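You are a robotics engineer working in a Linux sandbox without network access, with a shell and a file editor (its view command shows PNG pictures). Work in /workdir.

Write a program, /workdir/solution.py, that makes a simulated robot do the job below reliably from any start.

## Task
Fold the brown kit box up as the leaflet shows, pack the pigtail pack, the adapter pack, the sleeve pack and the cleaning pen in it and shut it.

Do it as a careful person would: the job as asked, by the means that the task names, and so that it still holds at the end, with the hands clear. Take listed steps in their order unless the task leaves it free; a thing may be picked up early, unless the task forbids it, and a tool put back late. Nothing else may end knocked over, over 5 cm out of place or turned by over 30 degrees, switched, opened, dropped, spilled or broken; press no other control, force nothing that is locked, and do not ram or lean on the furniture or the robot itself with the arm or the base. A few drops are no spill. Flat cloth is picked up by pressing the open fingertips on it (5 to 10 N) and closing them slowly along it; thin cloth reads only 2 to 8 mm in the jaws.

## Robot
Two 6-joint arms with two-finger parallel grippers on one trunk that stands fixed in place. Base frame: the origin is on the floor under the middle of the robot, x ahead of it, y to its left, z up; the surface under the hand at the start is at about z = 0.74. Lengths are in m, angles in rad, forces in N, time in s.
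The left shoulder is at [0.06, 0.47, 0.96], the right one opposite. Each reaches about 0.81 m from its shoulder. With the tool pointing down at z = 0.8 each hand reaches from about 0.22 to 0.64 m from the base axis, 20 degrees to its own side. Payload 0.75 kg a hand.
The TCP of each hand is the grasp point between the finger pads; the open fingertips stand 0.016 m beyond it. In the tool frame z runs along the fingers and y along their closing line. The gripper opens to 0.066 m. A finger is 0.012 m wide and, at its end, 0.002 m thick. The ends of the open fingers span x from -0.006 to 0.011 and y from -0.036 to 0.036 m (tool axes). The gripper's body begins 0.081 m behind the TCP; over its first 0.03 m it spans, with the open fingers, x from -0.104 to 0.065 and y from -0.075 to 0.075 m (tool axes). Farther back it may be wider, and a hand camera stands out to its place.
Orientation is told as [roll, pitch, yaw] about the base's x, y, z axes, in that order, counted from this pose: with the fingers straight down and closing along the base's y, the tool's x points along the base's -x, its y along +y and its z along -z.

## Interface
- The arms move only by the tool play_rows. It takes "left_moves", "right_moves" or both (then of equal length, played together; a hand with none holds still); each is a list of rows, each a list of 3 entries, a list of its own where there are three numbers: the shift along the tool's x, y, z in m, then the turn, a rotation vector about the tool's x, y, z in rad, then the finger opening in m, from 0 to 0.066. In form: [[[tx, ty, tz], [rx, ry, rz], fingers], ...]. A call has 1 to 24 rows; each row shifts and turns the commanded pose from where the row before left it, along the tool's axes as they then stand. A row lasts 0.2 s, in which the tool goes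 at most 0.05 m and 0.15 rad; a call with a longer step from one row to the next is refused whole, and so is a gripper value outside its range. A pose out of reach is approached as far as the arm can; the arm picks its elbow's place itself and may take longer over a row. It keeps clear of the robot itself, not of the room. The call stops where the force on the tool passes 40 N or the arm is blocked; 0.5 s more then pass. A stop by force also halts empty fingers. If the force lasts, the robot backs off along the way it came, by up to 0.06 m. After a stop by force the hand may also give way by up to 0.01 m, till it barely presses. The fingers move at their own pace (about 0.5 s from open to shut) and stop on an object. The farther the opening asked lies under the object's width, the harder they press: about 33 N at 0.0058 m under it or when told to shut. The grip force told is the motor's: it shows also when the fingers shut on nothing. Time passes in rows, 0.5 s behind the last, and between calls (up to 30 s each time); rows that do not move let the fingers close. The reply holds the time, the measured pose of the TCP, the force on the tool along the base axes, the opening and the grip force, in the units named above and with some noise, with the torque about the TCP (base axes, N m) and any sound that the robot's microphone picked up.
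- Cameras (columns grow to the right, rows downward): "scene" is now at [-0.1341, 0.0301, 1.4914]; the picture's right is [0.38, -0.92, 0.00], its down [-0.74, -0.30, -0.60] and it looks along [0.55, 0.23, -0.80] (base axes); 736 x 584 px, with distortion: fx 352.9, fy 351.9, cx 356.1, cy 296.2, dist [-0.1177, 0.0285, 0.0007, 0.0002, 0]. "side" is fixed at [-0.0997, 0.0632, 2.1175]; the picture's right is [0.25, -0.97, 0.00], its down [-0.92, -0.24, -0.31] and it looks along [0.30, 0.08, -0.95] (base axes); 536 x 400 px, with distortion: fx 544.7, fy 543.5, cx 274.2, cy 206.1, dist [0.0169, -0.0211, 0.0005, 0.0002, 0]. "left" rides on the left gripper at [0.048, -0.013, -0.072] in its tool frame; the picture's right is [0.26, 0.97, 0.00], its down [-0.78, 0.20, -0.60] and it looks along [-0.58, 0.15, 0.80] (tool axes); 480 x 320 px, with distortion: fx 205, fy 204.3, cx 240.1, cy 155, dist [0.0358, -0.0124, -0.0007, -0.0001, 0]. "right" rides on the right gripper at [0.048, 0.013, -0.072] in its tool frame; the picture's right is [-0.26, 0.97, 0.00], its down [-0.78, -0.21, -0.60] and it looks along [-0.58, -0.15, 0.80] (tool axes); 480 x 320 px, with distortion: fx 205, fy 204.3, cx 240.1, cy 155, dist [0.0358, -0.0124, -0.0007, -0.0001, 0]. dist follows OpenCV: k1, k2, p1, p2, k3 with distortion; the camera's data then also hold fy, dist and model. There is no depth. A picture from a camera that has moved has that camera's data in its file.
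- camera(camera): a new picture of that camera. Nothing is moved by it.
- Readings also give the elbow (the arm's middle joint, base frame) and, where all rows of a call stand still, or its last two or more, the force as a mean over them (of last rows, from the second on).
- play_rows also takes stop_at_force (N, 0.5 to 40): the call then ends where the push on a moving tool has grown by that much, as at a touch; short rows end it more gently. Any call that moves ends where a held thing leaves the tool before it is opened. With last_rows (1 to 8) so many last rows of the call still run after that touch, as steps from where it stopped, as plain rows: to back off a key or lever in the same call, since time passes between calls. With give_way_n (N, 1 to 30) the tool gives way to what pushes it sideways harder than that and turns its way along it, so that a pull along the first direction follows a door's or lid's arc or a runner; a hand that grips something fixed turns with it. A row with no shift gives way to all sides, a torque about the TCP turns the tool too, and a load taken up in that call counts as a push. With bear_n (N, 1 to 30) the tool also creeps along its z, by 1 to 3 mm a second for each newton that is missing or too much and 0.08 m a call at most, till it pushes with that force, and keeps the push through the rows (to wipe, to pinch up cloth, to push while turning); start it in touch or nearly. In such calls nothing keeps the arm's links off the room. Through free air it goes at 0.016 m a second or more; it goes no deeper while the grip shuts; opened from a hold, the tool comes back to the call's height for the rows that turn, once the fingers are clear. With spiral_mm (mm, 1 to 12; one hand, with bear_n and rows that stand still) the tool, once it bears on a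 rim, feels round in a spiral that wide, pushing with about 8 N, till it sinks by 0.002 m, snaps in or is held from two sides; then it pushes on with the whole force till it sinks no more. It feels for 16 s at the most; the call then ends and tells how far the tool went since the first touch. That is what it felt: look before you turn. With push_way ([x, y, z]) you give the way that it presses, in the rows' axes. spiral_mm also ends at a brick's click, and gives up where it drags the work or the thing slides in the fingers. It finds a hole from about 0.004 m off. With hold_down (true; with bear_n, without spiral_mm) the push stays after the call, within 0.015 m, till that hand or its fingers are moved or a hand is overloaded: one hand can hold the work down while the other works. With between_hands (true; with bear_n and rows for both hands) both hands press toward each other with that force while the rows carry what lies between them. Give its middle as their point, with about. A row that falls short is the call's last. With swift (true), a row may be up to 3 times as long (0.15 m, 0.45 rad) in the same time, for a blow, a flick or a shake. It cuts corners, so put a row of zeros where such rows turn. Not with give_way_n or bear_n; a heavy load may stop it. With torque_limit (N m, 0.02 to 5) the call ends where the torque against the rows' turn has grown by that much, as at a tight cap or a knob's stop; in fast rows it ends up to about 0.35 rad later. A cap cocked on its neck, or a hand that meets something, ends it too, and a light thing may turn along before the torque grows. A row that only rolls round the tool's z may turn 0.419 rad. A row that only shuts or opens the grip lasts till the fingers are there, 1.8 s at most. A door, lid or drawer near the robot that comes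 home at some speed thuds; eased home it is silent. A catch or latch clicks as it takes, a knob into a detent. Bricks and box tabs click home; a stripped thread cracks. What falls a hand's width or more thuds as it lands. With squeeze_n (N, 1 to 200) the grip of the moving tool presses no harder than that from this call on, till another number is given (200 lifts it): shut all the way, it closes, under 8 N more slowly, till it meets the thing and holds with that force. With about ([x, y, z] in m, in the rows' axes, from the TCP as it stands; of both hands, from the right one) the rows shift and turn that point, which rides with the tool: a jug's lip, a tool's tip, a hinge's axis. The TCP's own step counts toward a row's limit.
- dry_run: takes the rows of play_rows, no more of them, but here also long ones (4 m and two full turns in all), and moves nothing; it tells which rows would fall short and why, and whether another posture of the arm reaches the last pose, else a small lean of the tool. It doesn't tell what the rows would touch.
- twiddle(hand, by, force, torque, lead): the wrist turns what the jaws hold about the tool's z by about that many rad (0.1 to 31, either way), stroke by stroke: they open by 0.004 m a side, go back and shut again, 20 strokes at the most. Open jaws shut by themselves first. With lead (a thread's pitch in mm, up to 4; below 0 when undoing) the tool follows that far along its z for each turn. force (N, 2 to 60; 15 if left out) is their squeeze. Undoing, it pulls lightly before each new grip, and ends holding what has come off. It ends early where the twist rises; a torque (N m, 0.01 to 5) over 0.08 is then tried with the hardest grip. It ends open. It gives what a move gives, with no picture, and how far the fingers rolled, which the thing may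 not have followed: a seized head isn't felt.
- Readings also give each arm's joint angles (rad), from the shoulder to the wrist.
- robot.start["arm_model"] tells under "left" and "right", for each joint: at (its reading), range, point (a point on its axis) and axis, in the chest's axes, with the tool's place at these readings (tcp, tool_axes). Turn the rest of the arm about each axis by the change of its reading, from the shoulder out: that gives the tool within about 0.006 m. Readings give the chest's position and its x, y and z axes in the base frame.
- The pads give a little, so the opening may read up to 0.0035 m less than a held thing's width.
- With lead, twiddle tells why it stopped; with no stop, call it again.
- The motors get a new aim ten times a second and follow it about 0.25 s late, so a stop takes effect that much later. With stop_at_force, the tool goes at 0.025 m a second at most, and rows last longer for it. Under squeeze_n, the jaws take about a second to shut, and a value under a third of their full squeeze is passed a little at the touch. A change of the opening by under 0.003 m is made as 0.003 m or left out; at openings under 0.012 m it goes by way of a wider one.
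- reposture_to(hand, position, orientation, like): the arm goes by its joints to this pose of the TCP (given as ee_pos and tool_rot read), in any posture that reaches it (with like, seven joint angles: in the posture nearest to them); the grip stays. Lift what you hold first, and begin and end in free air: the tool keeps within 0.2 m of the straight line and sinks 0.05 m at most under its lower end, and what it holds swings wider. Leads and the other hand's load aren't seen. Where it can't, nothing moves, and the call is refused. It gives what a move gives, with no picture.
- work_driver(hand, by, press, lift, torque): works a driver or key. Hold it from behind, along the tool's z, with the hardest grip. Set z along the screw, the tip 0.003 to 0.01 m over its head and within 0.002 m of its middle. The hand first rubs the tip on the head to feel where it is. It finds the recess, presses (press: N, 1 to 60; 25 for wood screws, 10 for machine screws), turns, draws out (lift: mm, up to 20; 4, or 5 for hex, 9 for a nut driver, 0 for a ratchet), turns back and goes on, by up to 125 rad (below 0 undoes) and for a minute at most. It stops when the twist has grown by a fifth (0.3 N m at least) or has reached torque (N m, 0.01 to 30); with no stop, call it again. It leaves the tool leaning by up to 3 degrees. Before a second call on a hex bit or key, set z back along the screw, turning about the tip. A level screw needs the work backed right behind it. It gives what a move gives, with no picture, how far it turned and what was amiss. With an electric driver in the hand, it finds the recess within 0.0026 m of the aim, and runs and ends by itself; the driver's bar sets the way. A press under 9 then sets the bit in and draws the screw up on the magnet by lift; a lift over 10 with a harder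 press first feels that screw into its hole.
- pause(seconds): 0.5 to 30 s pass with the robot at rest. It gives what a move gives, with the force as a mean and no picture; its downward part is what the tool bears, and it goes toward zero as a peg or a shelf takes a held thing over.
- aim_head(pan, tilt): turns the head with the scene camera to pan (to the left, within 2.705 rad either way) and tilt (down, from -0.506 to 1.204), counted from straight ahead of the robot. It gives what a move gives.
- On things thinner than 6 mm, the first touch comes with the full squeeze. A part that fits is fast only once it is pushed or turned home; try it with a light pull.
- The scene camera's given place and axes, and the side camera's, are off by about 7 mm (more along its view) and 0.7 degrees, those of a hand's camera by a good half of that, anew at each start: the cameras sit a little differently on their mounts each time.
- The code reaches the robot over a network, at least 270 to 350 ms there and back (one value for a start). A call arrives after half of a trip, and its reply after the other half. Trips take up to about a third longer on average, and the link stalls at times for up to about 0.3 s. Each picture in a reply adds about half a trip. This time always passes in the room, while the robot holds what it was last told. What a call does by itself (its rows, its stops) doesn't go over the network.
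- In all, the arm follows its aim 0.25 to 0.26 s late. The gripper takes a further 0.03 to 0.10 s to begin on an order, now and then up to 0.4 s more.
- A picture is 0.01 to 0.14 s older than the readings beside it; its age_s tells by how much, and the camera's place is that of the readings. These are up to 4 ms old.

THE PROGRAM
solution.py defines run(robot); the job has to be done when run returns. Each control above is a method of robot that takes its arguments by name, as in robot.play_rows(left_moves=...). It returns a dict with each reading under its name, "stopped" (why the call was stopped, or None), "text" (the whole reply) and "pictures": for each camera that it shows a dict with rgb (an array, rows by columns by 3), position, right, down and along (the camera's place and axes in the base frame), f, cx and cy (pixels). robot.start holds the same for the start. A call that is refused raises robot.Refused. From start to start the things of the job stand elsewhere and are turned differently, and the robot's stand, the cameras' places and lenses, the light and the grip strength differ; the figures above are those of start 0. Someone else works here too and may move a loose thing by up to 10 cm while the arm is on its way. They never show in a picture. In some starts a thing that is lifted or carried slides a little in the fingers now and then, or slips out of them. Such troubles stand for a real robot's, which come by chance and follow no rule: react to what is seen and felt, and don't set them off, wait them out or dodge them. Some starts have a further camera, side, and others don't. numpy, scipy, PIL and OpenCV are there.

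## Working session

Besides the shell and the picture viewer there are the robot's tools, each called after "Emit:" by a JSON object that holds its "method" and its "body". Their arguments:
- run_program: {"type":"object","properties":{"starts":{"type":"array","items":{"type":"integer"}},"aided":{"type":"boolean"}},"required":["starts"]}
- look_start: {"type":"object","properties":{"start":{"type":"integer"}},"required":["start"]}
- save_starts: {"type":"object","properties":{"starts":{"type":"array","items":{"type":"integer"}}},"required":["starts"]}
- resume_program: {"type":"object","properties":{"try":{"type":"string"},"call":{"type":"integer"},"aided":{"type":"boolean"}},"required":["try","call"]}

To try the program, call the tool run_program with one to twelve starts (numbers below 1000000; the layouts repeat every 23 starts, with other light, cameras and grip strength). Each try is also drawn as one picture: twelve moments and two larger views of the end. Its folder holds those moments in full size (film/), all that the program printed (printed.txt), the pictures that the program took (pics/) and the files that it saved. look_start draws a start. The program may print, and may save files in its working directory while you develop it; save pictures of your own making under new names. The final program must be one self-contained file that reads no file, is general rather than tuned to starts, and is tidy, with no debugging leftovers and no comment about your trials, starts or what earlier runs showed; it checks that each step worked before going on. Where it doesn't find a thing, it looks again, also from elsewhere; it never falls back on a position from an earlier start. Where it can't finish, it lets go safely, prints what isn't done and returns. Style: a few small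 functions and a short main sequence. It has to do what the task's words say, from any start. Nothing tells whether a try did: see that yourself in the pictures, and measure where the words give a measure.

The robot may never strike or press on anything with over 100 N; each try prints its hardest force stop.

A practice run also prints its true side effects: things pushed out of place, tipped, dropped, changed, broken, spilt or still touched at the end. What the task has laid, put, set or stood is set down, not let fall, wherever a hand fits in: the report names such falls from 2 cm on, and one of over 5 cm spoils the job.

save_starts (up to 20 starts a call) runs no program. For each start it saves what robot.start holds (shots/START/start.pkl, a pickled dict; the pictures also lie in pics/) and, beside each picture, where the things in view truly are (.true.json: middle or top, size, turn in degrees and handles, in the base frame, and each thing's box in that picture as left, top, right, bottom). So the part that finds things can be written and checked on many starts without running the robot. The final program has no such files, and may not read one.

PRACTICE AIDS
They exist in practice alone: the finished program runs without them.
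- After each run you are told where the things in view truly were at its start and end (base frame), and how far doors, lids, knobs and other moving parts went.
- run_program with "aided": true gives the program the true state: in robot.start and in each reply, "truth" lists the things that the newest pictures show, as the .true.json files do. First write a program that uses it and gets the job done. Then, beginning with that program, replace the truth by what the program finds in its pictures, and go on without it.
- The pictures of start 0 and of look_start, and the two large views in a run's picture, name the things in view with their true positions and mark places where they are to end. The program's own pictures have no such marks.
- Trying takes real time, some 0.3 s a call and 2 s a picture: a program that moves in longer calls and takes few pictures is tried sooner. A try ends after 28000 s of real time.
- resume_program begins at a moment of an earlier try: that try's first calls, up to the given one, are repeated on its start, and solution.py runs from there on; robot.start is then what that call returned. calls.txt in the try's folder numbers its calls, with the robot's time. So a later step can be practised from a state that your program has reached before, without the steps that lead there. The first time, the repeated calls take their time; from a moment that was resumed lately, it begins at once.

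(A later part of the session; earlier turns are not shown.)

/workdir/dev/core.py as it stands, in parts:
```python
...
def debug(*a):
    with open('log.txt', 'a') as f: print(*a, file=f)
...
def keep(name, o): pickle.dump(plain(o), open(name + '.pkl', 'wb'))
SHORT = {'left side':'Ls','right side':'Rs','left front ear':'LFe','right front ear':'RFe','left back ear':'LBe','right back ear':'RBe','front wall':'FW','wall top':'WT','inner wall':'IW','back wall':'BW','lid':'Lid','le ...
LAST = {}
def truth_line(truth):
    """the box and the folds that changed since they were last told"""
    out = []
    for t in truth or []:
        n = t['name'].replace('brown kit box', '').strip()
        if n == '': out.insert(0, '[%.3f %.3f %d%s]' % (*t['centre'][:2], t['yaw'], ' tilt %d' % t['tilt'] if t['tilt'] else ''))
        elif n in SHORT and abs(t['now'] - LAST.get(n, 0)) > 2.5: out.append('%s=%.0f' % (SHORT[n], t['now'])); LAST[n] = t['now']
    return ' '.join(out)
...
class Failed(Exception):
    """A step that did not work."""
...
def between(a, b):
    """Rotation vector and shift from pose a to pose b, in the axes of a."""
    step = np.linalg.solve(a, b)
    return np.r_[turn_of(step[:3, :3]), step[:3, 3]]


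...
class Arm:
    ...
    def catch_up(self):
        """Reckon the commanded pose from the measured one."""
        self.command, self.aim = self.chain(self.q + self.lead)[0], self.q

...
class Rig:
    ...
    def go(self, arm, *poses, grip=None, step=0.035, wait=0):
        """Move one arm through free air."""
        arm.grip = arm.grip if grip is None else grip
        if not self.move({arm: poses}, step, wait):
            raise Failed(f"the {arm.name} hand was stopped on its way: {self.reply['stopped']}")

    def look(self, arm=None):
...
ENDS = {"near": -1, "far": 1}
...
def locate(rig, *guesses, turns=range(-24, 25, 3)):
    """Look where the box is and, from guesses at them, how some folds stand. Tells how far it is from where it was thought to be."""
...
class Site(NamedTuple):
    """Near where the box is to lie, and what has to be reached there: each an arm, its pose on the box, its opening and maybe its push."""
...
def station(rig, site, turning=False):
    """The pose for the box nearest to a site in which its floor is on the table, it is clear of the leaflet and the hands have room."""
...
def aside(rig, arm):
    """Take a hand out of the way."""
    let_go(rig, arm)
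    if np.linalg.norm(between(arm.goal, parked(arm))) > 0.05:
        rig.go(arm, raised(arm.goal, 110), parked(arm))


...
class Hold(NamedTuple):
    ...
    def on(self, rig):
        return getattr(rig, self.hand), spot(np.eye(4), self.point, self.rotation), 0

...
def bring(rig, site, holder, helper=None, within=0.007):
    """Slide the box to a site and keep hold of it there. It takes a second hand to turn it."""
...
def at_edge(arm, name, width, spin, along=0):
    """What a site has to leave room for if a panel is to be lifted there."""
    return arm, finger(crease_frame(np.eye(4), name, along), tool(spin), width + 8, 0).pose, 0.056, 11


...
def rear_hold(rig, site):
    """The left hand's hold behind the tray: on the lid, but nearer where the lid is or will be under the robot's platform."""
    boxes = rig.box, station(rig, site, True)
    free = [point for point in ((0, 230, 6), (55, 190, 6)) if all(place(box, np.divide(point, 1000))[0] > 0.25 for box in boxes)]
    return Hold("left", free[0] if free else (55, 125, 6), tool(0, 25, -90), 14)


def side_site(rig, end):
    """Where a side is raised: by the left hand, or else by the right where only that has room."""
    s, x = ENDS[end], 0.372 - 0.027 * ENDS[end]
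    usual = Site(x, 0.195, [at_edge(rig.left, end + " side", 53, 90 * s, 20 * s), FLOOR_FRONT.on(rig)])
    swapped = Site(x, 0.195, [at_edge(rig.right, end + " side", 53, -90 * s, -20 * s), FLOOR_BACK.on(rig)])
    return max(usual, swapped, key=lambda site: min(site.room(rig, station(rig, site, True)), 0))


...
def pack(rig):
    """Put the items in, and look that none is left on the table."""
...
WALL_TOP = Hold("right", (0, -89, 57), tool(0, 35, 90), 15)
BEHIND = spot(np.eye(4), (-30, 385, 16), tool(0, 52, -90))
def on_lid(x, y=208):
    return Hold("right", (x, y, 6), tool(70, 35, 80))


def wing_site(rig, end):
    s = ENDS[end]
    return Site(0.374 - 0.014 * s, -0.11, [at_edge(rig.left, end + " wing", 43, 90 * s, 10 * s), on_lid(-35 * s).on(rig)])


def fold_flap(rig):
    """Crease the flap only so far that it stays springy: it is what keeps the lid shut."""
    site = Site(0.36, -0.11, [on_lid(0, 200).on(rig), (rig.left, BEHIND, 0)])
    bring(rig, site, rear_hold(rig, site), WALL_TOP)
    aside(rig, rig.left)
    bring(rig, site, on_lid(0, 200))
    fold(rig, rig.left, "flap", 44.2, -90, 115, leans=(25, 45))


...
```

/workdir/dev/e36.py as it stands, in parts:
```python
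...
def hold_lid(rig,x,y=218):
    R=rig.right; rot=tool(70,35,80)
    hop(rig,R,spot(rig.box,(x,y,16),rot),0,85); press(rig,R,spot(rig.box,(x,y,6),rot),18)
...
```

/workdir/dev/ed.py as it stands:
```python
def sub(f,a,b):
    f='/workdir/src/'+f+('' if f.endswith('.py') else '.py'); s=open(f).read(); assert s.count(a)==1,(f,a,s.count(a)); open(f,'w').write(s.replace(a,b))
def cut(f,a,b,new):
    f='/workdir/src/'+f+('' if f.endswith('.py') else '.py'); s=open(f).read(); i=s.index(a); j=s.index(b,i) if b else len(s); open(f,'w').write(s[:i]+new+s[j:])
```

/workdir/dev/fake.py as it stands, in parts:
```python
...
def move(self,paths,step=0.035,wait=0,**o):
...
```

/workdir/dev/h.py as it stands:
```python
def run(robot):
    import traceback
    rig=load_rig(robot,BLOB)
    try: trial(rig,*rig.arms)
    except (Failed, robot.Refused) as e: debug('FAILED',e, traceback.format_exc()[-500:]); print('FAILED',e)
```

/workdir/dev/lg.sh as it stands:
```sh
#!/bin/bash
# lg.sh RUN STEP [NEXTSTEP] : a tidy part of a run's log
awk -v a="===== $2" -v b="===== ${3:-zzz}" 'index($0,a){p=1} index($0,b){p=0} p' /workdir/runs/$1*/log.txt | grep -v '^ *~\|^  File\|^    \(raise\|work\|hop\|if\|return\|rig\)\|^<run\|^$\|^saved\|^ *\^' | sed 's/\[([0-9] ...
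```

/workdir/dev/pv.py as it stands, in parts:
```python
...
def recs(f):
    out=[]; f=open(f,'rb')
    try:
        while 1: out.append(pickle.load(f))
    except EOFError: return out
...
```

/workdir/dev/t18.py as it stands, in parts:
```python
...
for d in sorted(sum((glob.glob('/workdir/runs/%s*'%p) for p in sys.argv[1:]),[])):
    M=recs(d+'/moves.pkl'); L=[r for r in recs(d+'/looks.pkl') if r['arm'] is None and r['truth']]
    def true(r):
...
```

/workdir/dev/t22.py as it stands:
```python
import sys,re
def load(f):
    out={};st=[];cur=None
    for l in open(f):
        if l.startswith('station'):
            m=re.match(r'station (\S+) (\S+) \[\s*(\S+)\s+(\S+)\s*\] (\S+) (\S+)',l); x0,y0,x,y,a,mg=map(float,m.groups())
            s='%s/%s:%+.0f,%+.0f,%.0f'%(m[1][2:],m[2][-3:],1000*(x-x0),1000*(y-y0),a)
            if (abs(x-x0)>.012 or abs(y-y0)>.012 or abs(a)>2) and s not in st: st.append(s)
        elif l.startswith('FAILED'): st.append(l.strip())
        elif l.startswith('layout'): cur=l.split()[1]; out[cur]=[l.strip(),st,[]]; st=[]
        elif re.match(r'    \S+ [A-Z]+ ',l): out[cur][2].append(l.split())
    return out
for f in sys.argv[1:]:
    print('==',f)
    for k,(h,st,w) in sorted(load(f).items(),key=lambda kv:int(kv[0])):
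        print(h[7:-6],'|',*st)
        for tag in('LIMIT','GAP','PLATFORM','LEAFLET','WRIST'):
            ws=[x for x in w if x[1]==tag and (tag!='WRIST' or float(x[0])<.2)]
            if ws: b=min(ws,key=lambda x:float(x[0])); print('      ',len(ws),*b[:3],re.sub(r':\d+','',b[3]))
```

```bash
cd /workdir/dev; python3 - <<'E'
import sys,glob,re,pickle
from pv import *
for d in sorted(glob.glob('/workdir/runs/118*')+glob.glob('/workdir/runs/121*')):
    try: h=pickle.load(open(d+'/pack.pkl','rb'))['rest']['heard']
    except Exception: continue
    T={}
    for l in recs(d+'/looks.pkl'):
        for t in l['truth'] or []: T[t['name'].replace('brown kit box','').strip()]=t
    print(d[-12:],re.findall(r'heard: (.*)',h),[(n,round(T[n]['now'],1)) for n in ('front wall','wall top','inner wall','left side','right side','back wall','lid') if n in T])
print(T['inner wall'],T[''],list(T))
E
./lg.sh 121_start156 lock_front pack | grep -v '^station\|^located.*{} ' | tail -14;  ./lg.sh 118_start140 lock_front pack | grep -v '^station\|^located.*{} ' | tail -14
```

```text
118_start139 ['click, click'] [('front wall', 89.5), ('wall top', 90.7), ('inner wall', 88.5), ('left side', 89.6), ('right side', 89.2), ('back wall', 0.0), ('lid', 94.1)]
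118_start140 [] [('front wall', 89.5), ('wall top', 94.4), ('inner wall', 84.9), ('left side', 89.7), ('right side', 89.7), ('back wall', 0.0), ('lid', 92.9)]
118_start141 ['click, click'] [('front wall', 89.5), ('wall top', 83.8), ('inner wall', 95.3), ('left side', 89.4), ('right side', 88.9), ('back wall', 0.0), ('lid', 92.9)]
118_start143 ['click, click'] [('front wall', 89.5), ('wall top', 81.1), ('inner wall', 98.1), ('left side', 89.3), ('right side', 88.8), ('back wall', 0.0), ('lid', 92.2)]
118_start144 ['click, click'] [('front wall', 89.5), ('wall top', 90.4), ('inner wall', 88.9), ('left side', 89.3), ('right side', 89.3), ('back wall', -0.0), ('lid', 92.3)]
118_start145 ['click, clicktakentakentime_s: 556.4'] [('front wall', 89.5), ('wall top', 90.9), ('inner wall', 88.4), ('left side', 89.3), ('right side', 89.3), ('back wall', 0.0), ('lid', 92.2)]
118_start146 ['click, click'] [('front wall', 89.5), ('wall top', 94.2), ('inner wall', 85.0), ('left side', 89.7), ('right side', 89.8), ('back wall', 0.0), ('lid', 92.4)]
118_start147 ['click, click'] [('front wall', 89.5), ('wall top', 85.4), ('inner wall', 93.8), ('left side', 89.4), ('right side', 89.4), ('back wall', -0.0), ('lid', 92.9)]
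118_start148 ['click, clicktakentakentime_s: 557.8'] [('front wall', 89.5), ('wall top', 90.0), ('inner wall', 89.2), ('left side', 89.4), ('right side', 89.2), ('back wall', 0.5), ('lid', 92.9)]
118_start149 ['click, click'] [('front wall', 89.5), ('wall top', 89.9), ('inner wall', 89.3), ('left side', 89.3), ('right side', 89.2), ('back wall', -0.0), ('lid', 92.3)]
118_start150 ['click, click'] [('front wall', 89.5), ('wall top', 83.2), ('inner wall', 96.0), ('left side', 89.3), ('right side', 88.9), ('back wall', 0.0), ('lid', 92.4)]
118_start151 ['click, click'] [('front wall', 89.5), ('wall top', 87.9), ('inner wall', 91.4), ('left side', 89.3), ('right side', 89.1), ('back wall', -0.0), ('lid', 92.1)]
121_start153 ['click, click'] [('front wall', 89.5), ('wall top', 93.1), ('inner wall', 86.1), ('left side', 89.6), ('right side', 89.6), ('back wall', -0.0), ('lid', 92.2)]
121_start154 ['click, click'] [('front wall', 89.5), ('wall top', 92.9), ('inner wall', 86.4), ('left side', 89.5), ('right side', 89.5), ('back wall', 0.0), ('lid', -0.0)]
121_start155 ['click, click'] [('front wall', 89.5), ('wall top', 93.3), ('inner wall', 86.0), ('left side', 89.6), ('right side', 89.7), ('back wall', 0.0), ('lid', 93.3)]
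121_start156 [] [('front wall', 89.5), ('wall top', 85.4), ('inner wall', 93.8), ('left side', 89.4), ('right side', 89.0), ('back wall', 0.0), ('lid', 92.9)]
121_start157 ['click, click'] [('front wall', 89.5), ('wall top', 89.9), ('inner wall', 89.3), ('left side', 89.3), ('right side', 89.2), ('back wall', -0.0), ('lid', 92.3)]
121_start158 ['click, click'] [('front wall', 89.5), ('wall top', 91.1), ('inner wall', 88.2), ('left side', 89.3), ('right side', 89.3), ('back wall', -0.0), ('lid', 0.0)]
121_start159 [] [('front wall', 89.6), ('wall top', 79.1), ('inner wall', 100.0), ('left side', 89.2), ('right side', 88.7), ('back wall', 0.0), ('lid', 91.8)]
121_start160 ['click, click'] [('front wall', 89.5), ('wall top', 94.1), ('inner wall', 85.1), ('left side', 89.7), ('right side', 89.8), ('back wall', 0.0), ('lid', 92.3)]
121_start161 ['click, click'] [('front wall', 89.5), ('wall top', 90.3), ('inner wall', 88.9), ('left side', 89.3), ('right side', 89.3), ('back wall', -0.0), ('lid', 92.5)]
121_start173 ['click, click'] [('front wall', 89.5), ('wall top', 90.5), ('inner wall', 88.7), ('left side', 89.3), ('right side', 89.3), ('back wall', -0.0), ('lid', 92.7)]
{'name': 'brown kit box inner wall', 'centre': [0.376, -0.186, 0.768], 'handles': [[0.376, -0.185, 0.75]], 'moves': 'turns', 'axis': [-1.0, -0.01, 0.0], 'pivot': [0.376, -0.186, 0.795], 'now': 88.7, 'shut_open': [90.0, 0.0]} {'name': 'brown kit box', 'centre': [0.375, -0.101, 0.741], 'size': [0.183, 0.183, 0.003], 'yaw': 1.0, 'tilt': 0, 'foot_top_z': [0.74, 0.743]} ['', 'pigtail pack', 'inside', 'adapter pack', 'sleeve pack', 'cleaning pen', 'left lid wing', 'lid', 'left back ear', 'back wall', 'lid flap', 'right lid wing', 'right back ear', 'left side', 'right side', 'front wall', 'left front ear', 'wall top',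 'inner wall', 'right front ear', 'leaflet']
 647 side [0.350 0.192 -1] WT=61 Ls=87 LFe=90 [-19 -92  45] [-19 -84  58] F [ 0  0 13] w14.8 
 657 side [0.350 0.192 -1] WT=78 Rs=87 FW=86 RFe=89 [-18 -92  44] [-18 -85  56] F [-1  0 13] w14.4 
 668 64 [0.352 0.188 -3] WT=96 FW=89 IW=60 Rs=90 Ls=90 [19 -3 34] [-22  -2  17] F [-6 -4  6] w44.4 
   squeezed -2 0.0172 27.4
 676 eased gf 10.1 [0.350 0.187 -2] WT=73 IW=108 [ 39 -99  25] [ 40 -82  18] F [-4  4  2] w19.2 
 680 pressed [0.350 0.187 -2] WT=79 IW=101 [-25 -90  41] [-25 -80  56] F [-2 -2 25] w17.2 
   squeezed -2 0.0184 27.2
 689 eased gf 11.8 [0.350 0.186 -2] [  38 -100   21] [ 39 -81  13] F [-1  1  5] w20.0 
 693 pressed [0.350 0.186 -2] [-26 -90  40] [-26 -80  55] F [-6 -9 34] w17.6 
   squeezed -2 0.0196 25.8
 701 eased gf 9.3 [0.351 0.186 -2] [  37 -100   16] [ 38 -81   8] F [-3  3  3] w21.2 
 706 pressed [0.351 0.186 -2] WT=82 [-25 -90  40] [-25 -80  55] F [-2 -1 29] w18.4 
 725 rolled [0.351 0.186 -2] WT=85 [-112  161  323] [-92 197 322] F [ 2  0 -2] w40.8 
located [0.359 0.181] -2.7 {'front wall': 92}  [0.351 0.186 -2]
 538 side [0.357 0.199 -2] WT=64 Ls=88 LFe=90 RFe=117 Rs=68 [-19 -92  44] [-19 -84  57] F [ 0 -1 13] w15.0 
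 548 side [0.356 0.199 -2] WT=83 Rs=89 RFe=90 [-19 -93  43] [-19 -85  55] F [ 0  0 12] w15.0 
 559 64 [0.358 0.197 -3] WT=97 IW=60 [19 -3 34] [-22  -2  17] F [-6 -5  5] w44.2 
   squeezed -2 0.0163 32.9
 568 eased gf 8.8 [0.357 0.196 -4] WT=79 IW=101 [ 39 -99  26] [ 40 -82  19] F [-1  2  4] w17.7 
 572 pressed [0.357 0.197 -4] WT=83 IW=97 [-27 -89  42] [-27 -80  55] F [ 1  4 22] w15.6 
   squeezed -2 0.0173 25.3
 582 eased gf 3.9 [0.357 0.197 -4] [ 38 -99  23] [ 39 -82  16] F [-6  5  5] w18.4 
 586 pressed [0.357 0.197 -4] WT=92 IW=88 [-27 -90  40] [-27 -80  54] F [ 0  3 26] w17.0 
   squeezed -2 0.0177 23.4
 595 eased gf 6.2 [0.357 0.198 -4] [ 36 -99  18] [ 37 -82  12] F [-2  3  3] w18.4 
 600 pressed [0.357 0.198 -4] [-26 -91  40] [-26 -82  54] F [ 0  5 25] w17.0 
 619 rolled [0.363 0.195 -3] [-115  144  324] [-97 179 324] F [ 2 -1 -2] w38.4 
located [0.364 0.193] -3.1 {'front wall': 90}  [0.363 0.195 -3]
```

```bash
cd /workdir; ls runs/121_start154/film; dev/lg.sh 121_start154 pack | grep -v '^station\|^located.*{} ' | grep -n 'drawn' | head -3; python3 - <<'E'
import cv2,glob,numpy as np
f=sorted(glob.glob('/workdir/runs/121_start154/film/*.png'))[-1]
im=cv2.imread(f); print(f,im.shape)
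s=cv2.imread('/workdir/runs/121_start154/film.png'); print(s.shape)
h=s.shape[0]; cv2.imwrite('/workdir/dev/a.png',cv2.resize(s[int(h*.58):],None,fx=.7,fy=.7,interpolation=cv2.INTER_AREA))
E
```

```text
00_0s.png
01_257s.png
02_501s.png
03_585s.png
04_669s.png
05_714s.png
06_790s.png
07_823s.png
08_848s.png
09_860s.png
10_908s.png
11_954s.png
12: 742 drawn [0.346 0.064 3] [ -84 -244   17] F [-5 -4  2] w0.0 
/workdir/runs/121_start154/film/11_954s.png (400, 640, 3)
(1000, 1280, 3)
```

View /workdir/dev/a.png

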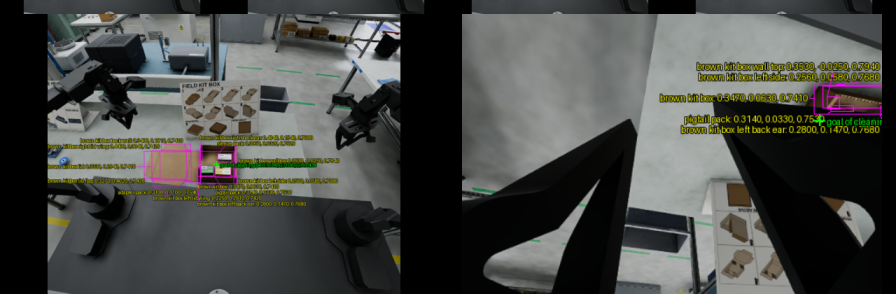

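```bash
cd /workdir/dev; python3 - <<'E'
from ed import *
sub('20_arm','''        """Move one arm through free air."""
        arm.grip = arm.grip if grip is None else grip
        if not self.move({arm: poses}, step, wait):
            raise Failed(f"the {arm.name} hand was stopped on its way: {self.reply['stopped']}")
''','''        """Move one arm through free air, where it shows if the robot has taken back the command after an overload."""
        arm.grip = arm.grip if grip is None else grip
        if not self.move({arm: poses}, step, wait):
            raise Failed(f"the {arm.name} hand was stopped on its way: {self.reply['stopped']}")
        if np.linalg.norm((arm.pose - arm.goal)[:3, 3]) > 0.017:
            debug('   out of step', arm.name, (arm.pose - arm.goal)[:3, 3])
            arm.catch_up()
''')
sub('75_close','''def wing_site(rig, end):
    s = ENDS[end]
    return Site(0.374 - 0.014 * s, -0.11, [at_edge(rig.left, end + " wing", 43, 90 * s, 10 * s), on_lid(-35 * s).on(rig)])
''','''def hold_lid(rig, site, holder):
    """Bring the tray to a site, from afar with both hands, and hold the lid down there."""
    locate(rig)
    way = between(rig.box, station(rig, site, True))
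    if np.linalg.norm(way[3:]) > 0.05 or abs(way[2]) > np.radians(6):
        aside(rig, rig.right)
        bring(rig, site, rear_hold(rig, site), WALL_TOP)
        aside(rig, rig.left)
    bring(rig, site, holder)
''')
sub('75_close','''    site = Site(0.36, -0.11, [on_lid(0, 200).on(rig), (rig.left, BEHIND, 0)])
    bring(rig, site, rear_hold(rig, site), WALL_TOP)
    aside(rig, rig.left)
    bring(rig, site, on_lid(0, 200))
''','''    hold_lid(rig, Site(0.36, -0.11, [on_lid(0, 200).on(rig), (rig.left, BEHIND, 0)]), on_lid(0, 200))
''')
sub('75_close','''    s = ENDS[end]
    bring(rig, wing_site(rig, end), on_lid(-35 * s))
''','''    s = ENDS[end]
    holder = on_lid(-35 * s)
    hold_lid(rig, Site(0.374 - 0.014 * s, -0.11, [at_edge(rig.left, end + " wing", 43, 90 * s, 10 * s), holder.on(rig)]), holder)
''')
sub('60_fold','at_edge(rig.right, end + " side", 53,','at_edge(rig.right, end + " side", 68,')
E
cd ..; ./mk.py; cat dev/fake.py | head -70; python3 dev/fake.py -v 4 2>&1 | grep -i 'station\|=====\|fail\|could' | awk '$0!=l{print}{l=$0}' | cut -c1-120 | head -70
```

```text
#!/usr/bin/env python3
"""fake.py layouts...: plan the whole job without a robot; tells the closest approach to joint limits, the other hand, the platform and the leaflet"""
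import sys,os,json,time,numpy as np
sys.path.insert(0,'/workdir/dev'); import u
os.makedirs('/tmp/fake',exist_ok=True); os.chdir('/tmp/fake')
G={'__name__':'s'}; exec(compile(open('/workdir/solution.py').read(),'solution.py','exec'),G)
V='-v' in sys.argv; rows=[0]; seen={}
def balls(arm,q,g):
    pose,axes,pts=arm.chain(q+arm.offset); h=g*500; s=1 if arm.name=='right' else -1
    B=[(0,k*(h+y),z,r) for k in(-1,1) for y,z,r in((2,14,3),(6,-2,7),(10,-18,11),(15,-36,16),(18,-58,20))]
    B+=[(x,y,-97,17) for y in(-60,-30,0,30,60) for x in(-12,12)]+[(-83,y,z,20) for y in(-5,5) for z in(-98,-108)]+[(-50,0,-110,15),(53,13*s,-78,14),(35,13*s,-95,10)]+[(0,0,z,34) for z in(-130,-165,-200)]
    B=np.array(B)/1000; P=G['place'](pose,B[:,:3]); w=G['place'](pose,(0,0,-.2))
    F=np.array([w+(pts[2]-w)*t for t in np.linspace(0,1,8)])
    return np.vstack([P,F]),np.r_[B[:,3],[.035]*8]
def where():
    f=sys._getframe(2); o=[]
    while f.f_code.co_name not in('run','<module>'): o.append(f.f_code.co_name+(':%d'%f.f_lineno if V else '')); f=f.f_back
    return '<'.join(n for n in o if n.split(':')[0] not in('go','work'))
def move(self,paths,step=0.035,wait=0,**o):
    plans={a:a.plan(m,step) for a,m in paths.items()}; n=max(map(len,plans.values())); worst=gap=plat=leaf=sing=9
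    for k in range(n):
        for arm,plan in plans.items():
            arm.sq=o.get("squeeze_n",getattr(arm,"sq",200)); q,p,g=plan[min(k,len(plan)-1)]
            arm.row(q,p,g); c=arm.solve(arm.command,q)
            worst=min(worst,-1 if c is None else (np.ptp(arm.limits,axis=1)/2-np.abs(c-arm.limits.mean(1))).min())
            sing=min(sing,9 if c is None else abs(c[4]))
            arm.q=arm.aim; arm.grip_force=5; arm.width=.056 if arm.grip==0 and getattr(arm,"sq",200)<10 else arm.grip
        if k%2 and k<n-1: continue
        (A,ra),(B,rb)=S=[balls(a,a.aim,a.width) for a in self.arms]
        gap=min(gap,(np.linalg.norm(A[:,None]-B,axis=2)-ra[:,None]-rb).min())
        for P,r in S:
            plat=min(plat,(np.hypot(np.maximum(P[:,0]-.16,0),np.maximum(P[:,2]-.83,0))-r).min())
            if self.leaflet is not None: leaf=min(leaf,(np.maximum(G['off_leaflet'](self,P)*.866,P[:,2]-1.0)-r).min())
    for tag,v,lim in(('LIMIT',worst,.005),('GAP',gap,float(os.environ.get('GAP',.008))),('PLATFORM',plat,.003),('LEAFLET',leaf,.003),('WRIST',sing,.3)):
        if v<lim: k=(tag,'+'.join(a.name[0] for a in plans),where()); seen[k]=min(seen.get(k,9),round(v,3))
    rows[0]+=n+wait+4; self.reply=dict(stopped=None,time_s=0,text=''); self.heard='click'
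    return True
G['Rig'].move=move; G['Arm'].grip_force=5
for n in ('save_rig','snap','things','check'): G[n]=lambda *a,**k:None
G['locate']=lambda rig,*g,**k:(g and rig.folds.update(g[-1] if 'wall top' in g[0] else g[0])) or 0
G['holds']=G['require']=G['ear_shows']=lambda *a:True
G['Rig'].look=lambda *a:None
G['debug']=lambda *a:print(*a) if a[0] in('FAILED',) or V or a[0]=='station' and a[-1]<.004 else None
lay=json.load(open('/workdir/dev/lay.json')); leaf=json.load(open('/workdir/dev/leaf.json'))
G['sight_items']=lambda rig,names,arm=None:{n:(1,p.copy()) for n,p in world.items() if n not in rig.packed}
carry,press=G['carry'],G['press']
def carry2(rig,name,targets):
    way=G['plan_carry'](rig,name,targets); ok=carry(rig,name,targets); p=way[3]@np.linalg.inv(way[2]); world[name]=np.r_[p[:2,3],G['yaw_of'](p)]; told.append(name[:3]+way[0].name[0].upper()); return ok
G['carry']=carry2
draw=G['draw_nearer']
def draw2(rig,name):
    G['snap']=lambda rig,tag,arm,*a:tag=='drawn' and world[name].__setitem__(slice(0,2),G['place'](arm.goal,(0,0,.017))[:2]); draw(rig,name); G['snap']=lambda *a:None; told.append('draw-'+name[:3])
G['draw_nearer']=draw2
for s in [a for a in sys.argv[1:] if a.isdigit()]:
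    class Robot:
        start=u.start(int(s)); Refused=KeyError
        def __getattr__(s,n): return lambda **k:{}
    rig=G['Rig'](Robot()); L=lay[s]; b=L['brown kit box']; rig.box=G['on_table'](b[0],b[1],np.radians(b[2])); rig.leaflet=G['on_table'](*leaf[s]); rig.edges=np.array(json.load(open('/workdir/dev/edge.json'))[s])
    world={n:np.array([p[0],p[1],np.radians(p[2])]) for n,p in L.items() if 'box' not in n}; rows[0]=0; seen={}; told=[]; t=time.time()
    G['park'](rig); seen={}
    try:
        for name,step in list(G['STEPS'].items())[1:]: step(rig)
    except G['Failed'] as e: print('FAILED',name,e)
    print('layout',s,'about %d s'%(rows[0]*.2),*told,'(%.0f s)'%(time.time()-t))
    for k,v in seen.items(): print('   ',v,*k)
station 0.345 0.195 [0.28  0.115] 30.0 0.022
station 0.345 0.195 [ 0.37  -0.025] 10.0 -0.059
station 0.399 0.195 [0.379 0.045] 30.0 -0.004
station 0.399 0.195 [0.394 0.035] 30.0 0.006
station 0.345 0.195 [0.28  0.115] 30.0 0.022
station 0.399 0.195 [0.394 0.035] 30.0 0.006
station 0.36 0.19 [0.37 0.01] 20.0 0.009
station 0.345 0.195 [0.28  0.115] 30.0 0.022
station 0.345 0.195 [ 0.37  -0.025] 10.0 -0.059
station 0.345 0.195 [0.28  0.115] 30.0 0.022
station 0.345 0.195 [0.27  0.175] 32.0 0.03
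station 0.345 0.195 [0.28  0.115] 30.0 0.022
station 0.345 0.195 [0.27  0.175] 32.0 0.03
station 0.345 0.195 [0.28  0.115] 30.0 0.022
station 0.345 0.195 [ 0.37  -0.025] 10.0 -0.059
station 0.345 0.195 [0.28  0.115] 30.0 0.022
station 0.345 0.195 [0.27  0.175] 32.0 0.03
station 0.399 0.195 [0.379 0.045] 30.0 -0.004
station 0.399 0.195 [0.394 0.035] 30.0 0.006
station 0.399 0.195 [0.379 0.055] 32.0 0.007
station 0.399 0.195 [0.394 0.035] 30.0 0.006
station 0.399 0.195 [0.379 0.055] 32.0 0.007
station 0.36 0.195 [0.335 0.085] 32.0 0.015
station 0.36 0.195 [0.335 0.075] 30.0 0.005
station 0.36 0.195 [0.335 0.085] 32.0 0.015
station 0.36 0.195 [0.335 0.075] 30.0 0.005
station 0.36 0.195 [0.335 0.085] 32.0 0.015
station 0.36 0.195 [0.305 0.105] 32.0 0.045
station 0.36 0.195 [0.29  0.105] 30.0 0.052
station 0.36 0.195 [0.305 0.105] 32.0 0.045
station 0.36 0.195 [0.29  0.105] 30.0 0.052
station 0.36 0.195 [0.305 0.105] 32.0 0.045
station 0.36 0.195 [0.42  0.025] 32.0 0.01
station 0.36 0.195 [0.42  0.015] 30.0 0.01
station 0.36 0.195 [0.42  0.025] 32.0 0.01
station 0.36 0.195 [0.42  0.015] 30.0 0.01
station 0.36 0.195 [0.42  0.025] 32.0 0.01
station 0.36 0.195 [0.305 0.105] 32.0 0.039
station 0.36 0.195 [0.29  0.105] 30.0 0.047
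station 0.36 0.195 [0.305 0.105] 32.0 0.039
station 0.36 0.195 [0.29  0.105] 30.0 0.047
station 0.36 0.195 [0.305 0.105] 32.0 0.039
station 0.36 0.19 [0.37 0.01] 20.0 0.009
station 0.34 0.07 [0.325 0.04 ] 20.0 0.032
station 0.36 -0.11 [ 0.445 -0.11 ] 20.0 0.012
station 0.36 -0.11 [ 0.425 -0.08 ] 10.0 0.014
station 0.388 -0.11 [ 0.463 -0.13 ] 20.0 0.006
station 0.375 -0.11 [ 0.43 -0.07] 20.0 -0.003
```

```bash
cd /workdir; (python3 dev/fake.py 0 1 2 3 4 5 6 7 8 9 10 11 > /tmp/f1.txt 2>&1 &  python3 dev/fake.py 12 13 14 15 16 17 18 19 20 21 22 > /tmp/f2.txt 2>&1; wait); cat /tmp/f1.txt /tmp/f2.txt > /tmp/f.txt; python3 dev/t22.py /tmp/f.txt | cut -c1-200 | head -50; grep -c '^layout' /tmp/f.txt; grep FAILED /tmp/f.txt
```

```text
== /tmp/f.txt
0 about 825 s pigR sleR cleR adaR adaR cleR pigR sleR  |
1 about 745 s sleR adaR cleR sleR pigR  |
       3 0.128 WRIST r press<hold<bring<place_blank
2 about 752 s sleR cleR sleR adaR pigR  |
3 about 727 s cleR sleR adaR pigR |
4 about 906 s cleR pigL adaR sleR cleR  | 345/195:+25,-220,10 399/195:-20,-150,30 375/.11:+55,+40,20
       1 0.001 LEAFLET l push_over<pushed<fold<fold_wing
5 about 728 s cleR pigR adaR sleR |
6 about 799 s adaR sleR draw-pig pigR cleR sleL adaR  |
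7 about 742 s cleR sleR pigR cleR adaR  |
8 about 752 s adaR adaR cleR pigR sleR  |
9 about 746 s adaR draw-cle cleR pigR sleR |
10 about 786 s cleR draw-ada draw-ada adaR pigR cleR sleR  |
11 about 742 s cleR adaR cleR pigR sleR  |
       3 0.158 WRIST r press<hold<bring<place_blank
12 about 760 s pigR pigR adaR cleR sleR  | 399/195:-20,-20,5 399/195:-30,-30,10
13 about 800 s draw-pig draw-pig pigR cleR pigR sleR adaR cleR  | 399/195:+5,-130,5
14 about 726 s pigR sleR adaR cleR |
15 about 792 s cleR sleR draw-pig pigR sleR adaR cleR  |
16 about 751 s draw-cle cleR pigR adaR sleR | 399/195:-30,-30,30
17 about 754 s cleR adaR cleR sleR pigR  |
18 about 770 s adaR sleR sleR pigR cleR adaR  |
19 about 730 s adaR cleR pigR sleR |
20 about 783 s adaR cleR sleR cleR adaR pigR  |
21 about 762 s pigR adaR cleR sleR |
22 about 807 s draw-pig pigR sleR adaR pigR sleR adaR cleR  |
23
```

Emit:
{"method": "run_program", "body": {"starts": [162,163,164,166,167,168,169,170,171,172,174,211], "aided": false}}

```text
start 162: the program ran to its end; ended at 1319 s after 672 calls; force stops 6, the hardest at 45 N; side effects: none; picture: runs/122_start162/film.png
truly, at the start (base frame, m): brown kit box middle [0.419, 0.138, 0.741], turned -15.0 degrees; pigtail pack middle [0.556, -0.209, 0.75], turned 132.0 degrees; brown kit box inside top [0.42, 0.14, 0.743], turned -15.0 degrees; adapter pack middle [0.514, -0.115, 0.751], turned -15.0 degrees; sleeve pack middle [0.373, -0.144, 0.749], turned -89.0 degrees; cleaning pen middle [0.264, -0.143, 0.749], turned -105.0 degrees; brown kit box left side middle [0.305, 0.169, 0.741], turned to 0.0 degrees (shut 90.0, open 0.0); brown kit box left front ear middle [0.275, 0.055, 0.741], turned to -0.0 degrees (shut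 90.0, open 0.0); brown kit box front wall middle [0.389, 0.024, 0.741], turned to -0.0 degrees (shut 90.0, open 0.0); brown kit box wall top middle [0.381, -0.005, 0.741], turned to -0.0 degrees (shut 90.0, open 0.0); brown kit box left back ear middle [0.335, 0.282, 0.741], turned to 0.0 degrees (shut 90.0, open 0.0); brown kit box inner wall middle [0.374, -0.033, 0.741], turned to -0.0 degrees (shut 90.0, open 0.0); brown kit box back wall middle [0.449, 0.253, 0.741], turned to -0.0 degrees (shut 90.0, open 0.0); brown kit box right side middle [0.534, 0.108, 0.741], turned to 0.0 degrees (shut 90.0, open 0.0); brown kit box right front ear middle [0.503, -0.005, 0.741], turned to -0.0 degrees (shut 90.0, open 0.0); brown kit box right back ear middle [0.563, 0.222, 0.741], turned to 0.0 degrees (shut 90.0, open 0.0)
truly, at the end (base frame, m): brown kit box middle [0.38, -0.095, 0.741], turned 0.0 degrees; pigtail pack middle [0.342, -0.119, 0.753], turned 88.0 degrees; brown kit box inside top [0.38, -0.093, 0.743], turned 0.0 degrees; adapter pack middle [0.344, -0.051, 0.754], turned 89.0 degrees; sleeve pack middle [0.423, -0.126, 0.752], turned -91.0 degrees; cleaning pen middle [0.392, -0.06, 0.752], turned 88.0 degrees; brown kit box wall top middle [0.38, -0.183, 0.794], turned to 91.7 degrees (shut 90.0, open 0.0); brown kit box left front ear middle [0.318, -0.183, 0.768], turned to 89.6 degrees (shut 90.0, open 0.0); brown kit box front wall middle [0.38, -0.187, 0.768], turned to 89.5 degrees (shut 90.0, open 0.0); brown kit box inner wall middle [0.38, -0.179, 0.768], turned to 87.5 degrees (shut 90.0, open 0.0); brown kit box lid flap middle [0.38, -0.175, 0.77], turned to 86.7 degrees (shut 90.0, open 0.0); brown kit box right front ear middle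 [0.443, -0.183, 0.768], turned to 89.6 degrees (shut 90.0, open 0.0); brown kit box left lid wing middle [0.295, -0.091, 0.773], turned to 93.1 degrees (shut 90.0, open 0.0); brown kit box left side middle [0.289, -0.094, 0.768], turned to 89.4 degrees (shut 90.0, open 0.0); brown kit box lid middle [0.38, -0.088, 0.793], turned to 93.0 degrees (shut 90.0, open 0.0)
truly, parts that move: brown kit box left side turns from 90 (shut) to 0 (open) degrees: 0 at the start, 0 to 131.5 on the way, 89.4 at the end; brown kit box left front ear turns from 90 (shut) to 0 (open) degrees: -0 at the start, -0 to 115.3 on the way, 89.6 at the end; brown kit box front wall turns from 90 (shut) to 0 (open) degrees: -0 at the start, -0.3 to 92.1 on the way, 89.5 at the end; brown kit box wall top turns from 90 (shut) to 0 (open) degrees: -0 at the start, -0.3 to 111 on the way, 91.7 at the end; brown kit box left back ear turns from 90 (shut) to 0 (open) degrees: 0 at the start, 0 to 168.7 on the way, 89.5 at the end; brown kit box inner wall turns from 90 (shut) to 0 (open) degrees: -0 at the start, -1 to 105.7 on the way, 87.5 at the end; brown kit box back wall turns from 90 (shut) to 0 (open) degrees: -0 at the start, -1 to 90.5 on the way, 87.7 at the end; brown kit box right side turns from 90 (shut) to 0 (open) degrees: 0 at the start, 0 to 126 on the way, 89.4 at the end
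done

start 163: the program ran to its end; ended at 935 s after 455 calls; force stops 2, the hardest at 40 N; side effects: none; picture: runs/122_start163/film.png
truly, at the start (base frame, m): brown kit box middle [0.36, 0.152, 0.741], turned 7.0 degrees; pigtail pack middle [0.523, -0.175, 0.75], turned -86.0 degrees; brown kit box inside top [0.36, 0.154, 0.743], turned 7.0 degrees; adapter pack middle [0.446, -0.165, 0.751], turned 168.0 degrees; sleeve pack middle [0.365, -0.141, 0.749], turned -91.0 degrees; cleaning pen middle [0.285, -0.123, 0.749], turned 79.0 degrees; brown kit box left side middle [0.243, 0.137, 0.741], turned to 0.0 degrees (shut 90.0, open 0.0); brown kit box front wall middle [0.375, 0.035, 0.741], turned to -0.0 degrees (shut 90.0, open 0.0); brown kit box left front ear middle [0.258, 0.02, 0.741], turned to -0.0 degrees (shut 90.0, open 0.0); brown kit box wall top middle [0.379, 0.005, 0.741], turned to -0.0 degrees (shut 90.0, open 0.0); brown kit box back wall middle [0.345, 0.269, 0.741], turned to -0.0 degrees (shut 90.0, open 0.0); brown kit box right side middle [0.477, 0.167, 0.741], turned to 0.0 degrees (shut 90.0, open 0.0); brown kit box inner wall middle [0.383, -0.024, 0.741], turned to -0.0 degrees (shut 90.0, open 0.0); brown kit box left back ear middle [0.228, 0.253, 0.741], turned to 0.0 degrees (shut 90.0, open 0.0); brown kit box right front ear middle [0.492, 0.051, 0.741], turned to -0.0 degrees (shut 90.0, open 0.0); brown kit box right back ear middle [0.462, 0.284, 0.741], turned to 0.0 degrees (shut 90.0, open 0.0)
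truly, at the end (base frame, m): brown kit box middle [0.375, 0.197, 0.742], turned -7.0 degrees; pigtail pack middle [0.523, -0.175, 0.75], turned -86.0 degrees; brown kit box inside top [0.376, 0.199, 0.743], turned -7.0 degrees; adapter pack middle [0.446, -0.165, 0.751], turned 168.0 degrees; sleeve pack middle [0.352, -0.164, 0.749], turned -90.0 degrees; cleaning pen middle [0.285, -0.123, 0.749], turned 79.0 degrees; brown kit box left back ear middle [0.302, 0.289, 0.78], turned to 99.4 degrees (shut 90.0, open 0.0); brown kit box left side middle [0.269, 0.209, 0.763], turned to 54.7 degrees (shut 90.0, open 0.0); brown kit box left lid wing middle [0.295, 0.443, 0.742], turned to 0.1 degrees (shut 90.0, open 0.0); brown kit box back wall middle [0.389, 0.315, 0.742], turned to 0.0 degrees (shut 90.0, open 0.0); brown kit box lid middle [0.402, 0.427, 0.742], turned to -0.0 degrees (shut 90.0, open 0.0); brown kit box right back ear middle [0.488, 0.272, 0.779], turned to 91.0 degrees (shut 90.0, open 0.0); brown kit box left front ear middle [0.28, 0.108, 0.779], turned to 68.4 degrees (shut 90.0, open 0.0); brown kit box lid flap middle [0.414, 0.535, 0.742], turned to 0.2 degrees (shut 90.0, open 0.0); brown kit box right lid wing middle [0.509, 0.418, 0.742], turned to 0.2 degrees (shut 90.0, open 0.0); brown kit box right side middle [0.49, 0.184, 0.753], turned to 24.6 degrees (shut 90.0, open 0.0)
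truly, parts that move: brown kit box left side turns from 90 (shut) to 0 (open) degrees: 0 at the start, 0 to 119.2 on the way, 54.7 at the end; brown kit box front wall turns from 90 (shut) to 0 (open) degrees: -0 at the start, -1.5 to 1 on the way, 0 at the end; brown kit box left front ear turns from 90 (shut) to 0 (open) degrees: -0 at the start, -0 to 125 on the way, 68.4 at the end; brown kit box wall top turns from 90 (shut) to 0 (open) degrees: -0 at the start, -0.2 to 7 on the way, -0.1 at the end; brown kit box back wall turns from 90 (shut) to 0 (open) degrees: -0 at the start, -2.6 to 0.3 on the way, 0 at the end; brown kit box right side turns from 90 (shut) to 0 (open) degrees: 0 at the start, 0 to 111.7 on the way, 24.6 at the end; brown kit box inner wall turns from 90 (shut) to 0 (open) degrees: -0 at the start, -0 to 8.6 on the way, 0.1 at the end; brown kit box left back ear turns from 90 (shut) to 0 (open) degrees: 0 at the start, 0 to 172 on the way, 99.4 at the end
Could not raise the near side: the right hand does not reach [0.396 0.142 0.759].
Could not fold the ears in: an ear is not folded in.
Could not fold the ears in: an ear is not folded in.
Could not fold the ears in: an ear is not folded in.
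Could not fold the ears in: an ear is not folded in.
NOT DONE fold_ears

start 164: the program ran to its end; ended at 1084 s after 517 calls; force stops 2, the hardest at 41 N; side effects: none; picture: runs/122_start164/film.png
truly, at the start (base frame, m): brown kit box middle [0.367, 0.067, 0.741], turned 31.0 degrees; pigtail pack middle [0.535, -0.273, 0.75], turned 49.0 degrees; brown kit box inside top [0.366, 0.069, 0.743], turned 31.0 degrees; adapter pack middle [0.379, -0.199, 0.751], turned 112.0 degrees; sleeve pack middle [0.635, -0.193, 0.749], turned -166.0 degrees; cleaning pen middle [0.477, -0.171, 0.749], turned -129.0 degrees; brown kit box back wall middle [0.307, 0.169, 0.741], turned to -0.0 degrees (shut 90.0, open 0.0); brown kit box left side middle [0.266, 0.007, 0.741], turned to 0.0 degrees (shut 90.0, open 0.0); brown kit box left back ear middle [0.206, 0.108, 0.741], turned to 0.0 degrees (shut 90.0, open 0.0); brown kit box right side middle [0.469, 0.128, 0.741], turned to -0.0 degrees (shut 90.0, open 0.0); brown kit box front wall middle [0.428, -0.034, 0.741], turned to -0.0 degrees (shut 90.0, open 0.0); brown kit box right back ear middle [0.408, 0.229, 0.741], turned to 0.0 degrees (shut 90.0, open 0.0); brown kit box left front ear middle [0.326, -0.094, 0.741], turned to -0.0 degrees (shut 90.0, open 0.0); brown kit box wall top middle [0.443, -0.06, 0.741], turned to -0.0 degrees (shut 90.0, open 0.0); brown kit box right front ear middle [0.529, 0.027, 0.741], turned to -0.0 degrees (shut 90.0, open 0.0); brown kit box inner wall middle [0.458, -0.085, 0.741], turned to -0.0 degrees (shut 90.0, open 0.0)
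truly, at the end (base frame, m): brown kit box middle [0.369, -0.101, 0.741], turned 0.0 degrees; pigtail pack middle [0.334, -0.126, 0.753], turned 88.0 degrees; brown kit box inside top [0.369, -0.099, 0.743], turned 0.0 degrees; adapter pack middle [0.337, -0.05, 0.754], turned 89.0 degrees; sleeve pack middle [0.413, -0.131, 0.752], turned -92.0 degrees; cleaning pen middle [0.377, -0.079, 0.752], turned -92.0 degrees; brown kit box wall top middle [0.369, -0.19, 0.795], turned to 88.6 degrees (shut 90.0, open 0.0); brown kit box left front ear middle [0.306, -0.189, 0.768], turned to 89.6 degrees (shut 90.0, open 0.0); brown kit box front wall middle [0.369, -0.193, 0.768], turned to 89.5 degrees (shut 90.0, open 0.0); brown kit box lid flap middle [0.369, -0.181, 0.772], turned to 87.4 degrees (shut 90.0, open 0.0); brown kit box inner wall middle [0.369, -0.186, 0.769], turned to 90.6 degrees (shut 90.0, open 0.0); brown kit box right front ear middle [0.431, -0.19, 0.768], turned to 89.6 degrees (shut 90.0, open 0.0); brown kit box left lid wing middle [0.284, -0.097, 0.774], turned to 94.0 degrees (shut 90.0, open 0.0); brown kit box left side middle [0.277, -0.1, 0.768], turned to 89.3 degrees (shut 90.0, open 0.0); brown kit box lid middle [0.369, -0.094, 0.794], turned to 92.3 degrees (shut 90.0, open 0.0); brown kit box right lid wing middle [0.455, -0.098, 0.774], turned to 93.7 degrees (shut 90.0, open 0.0)
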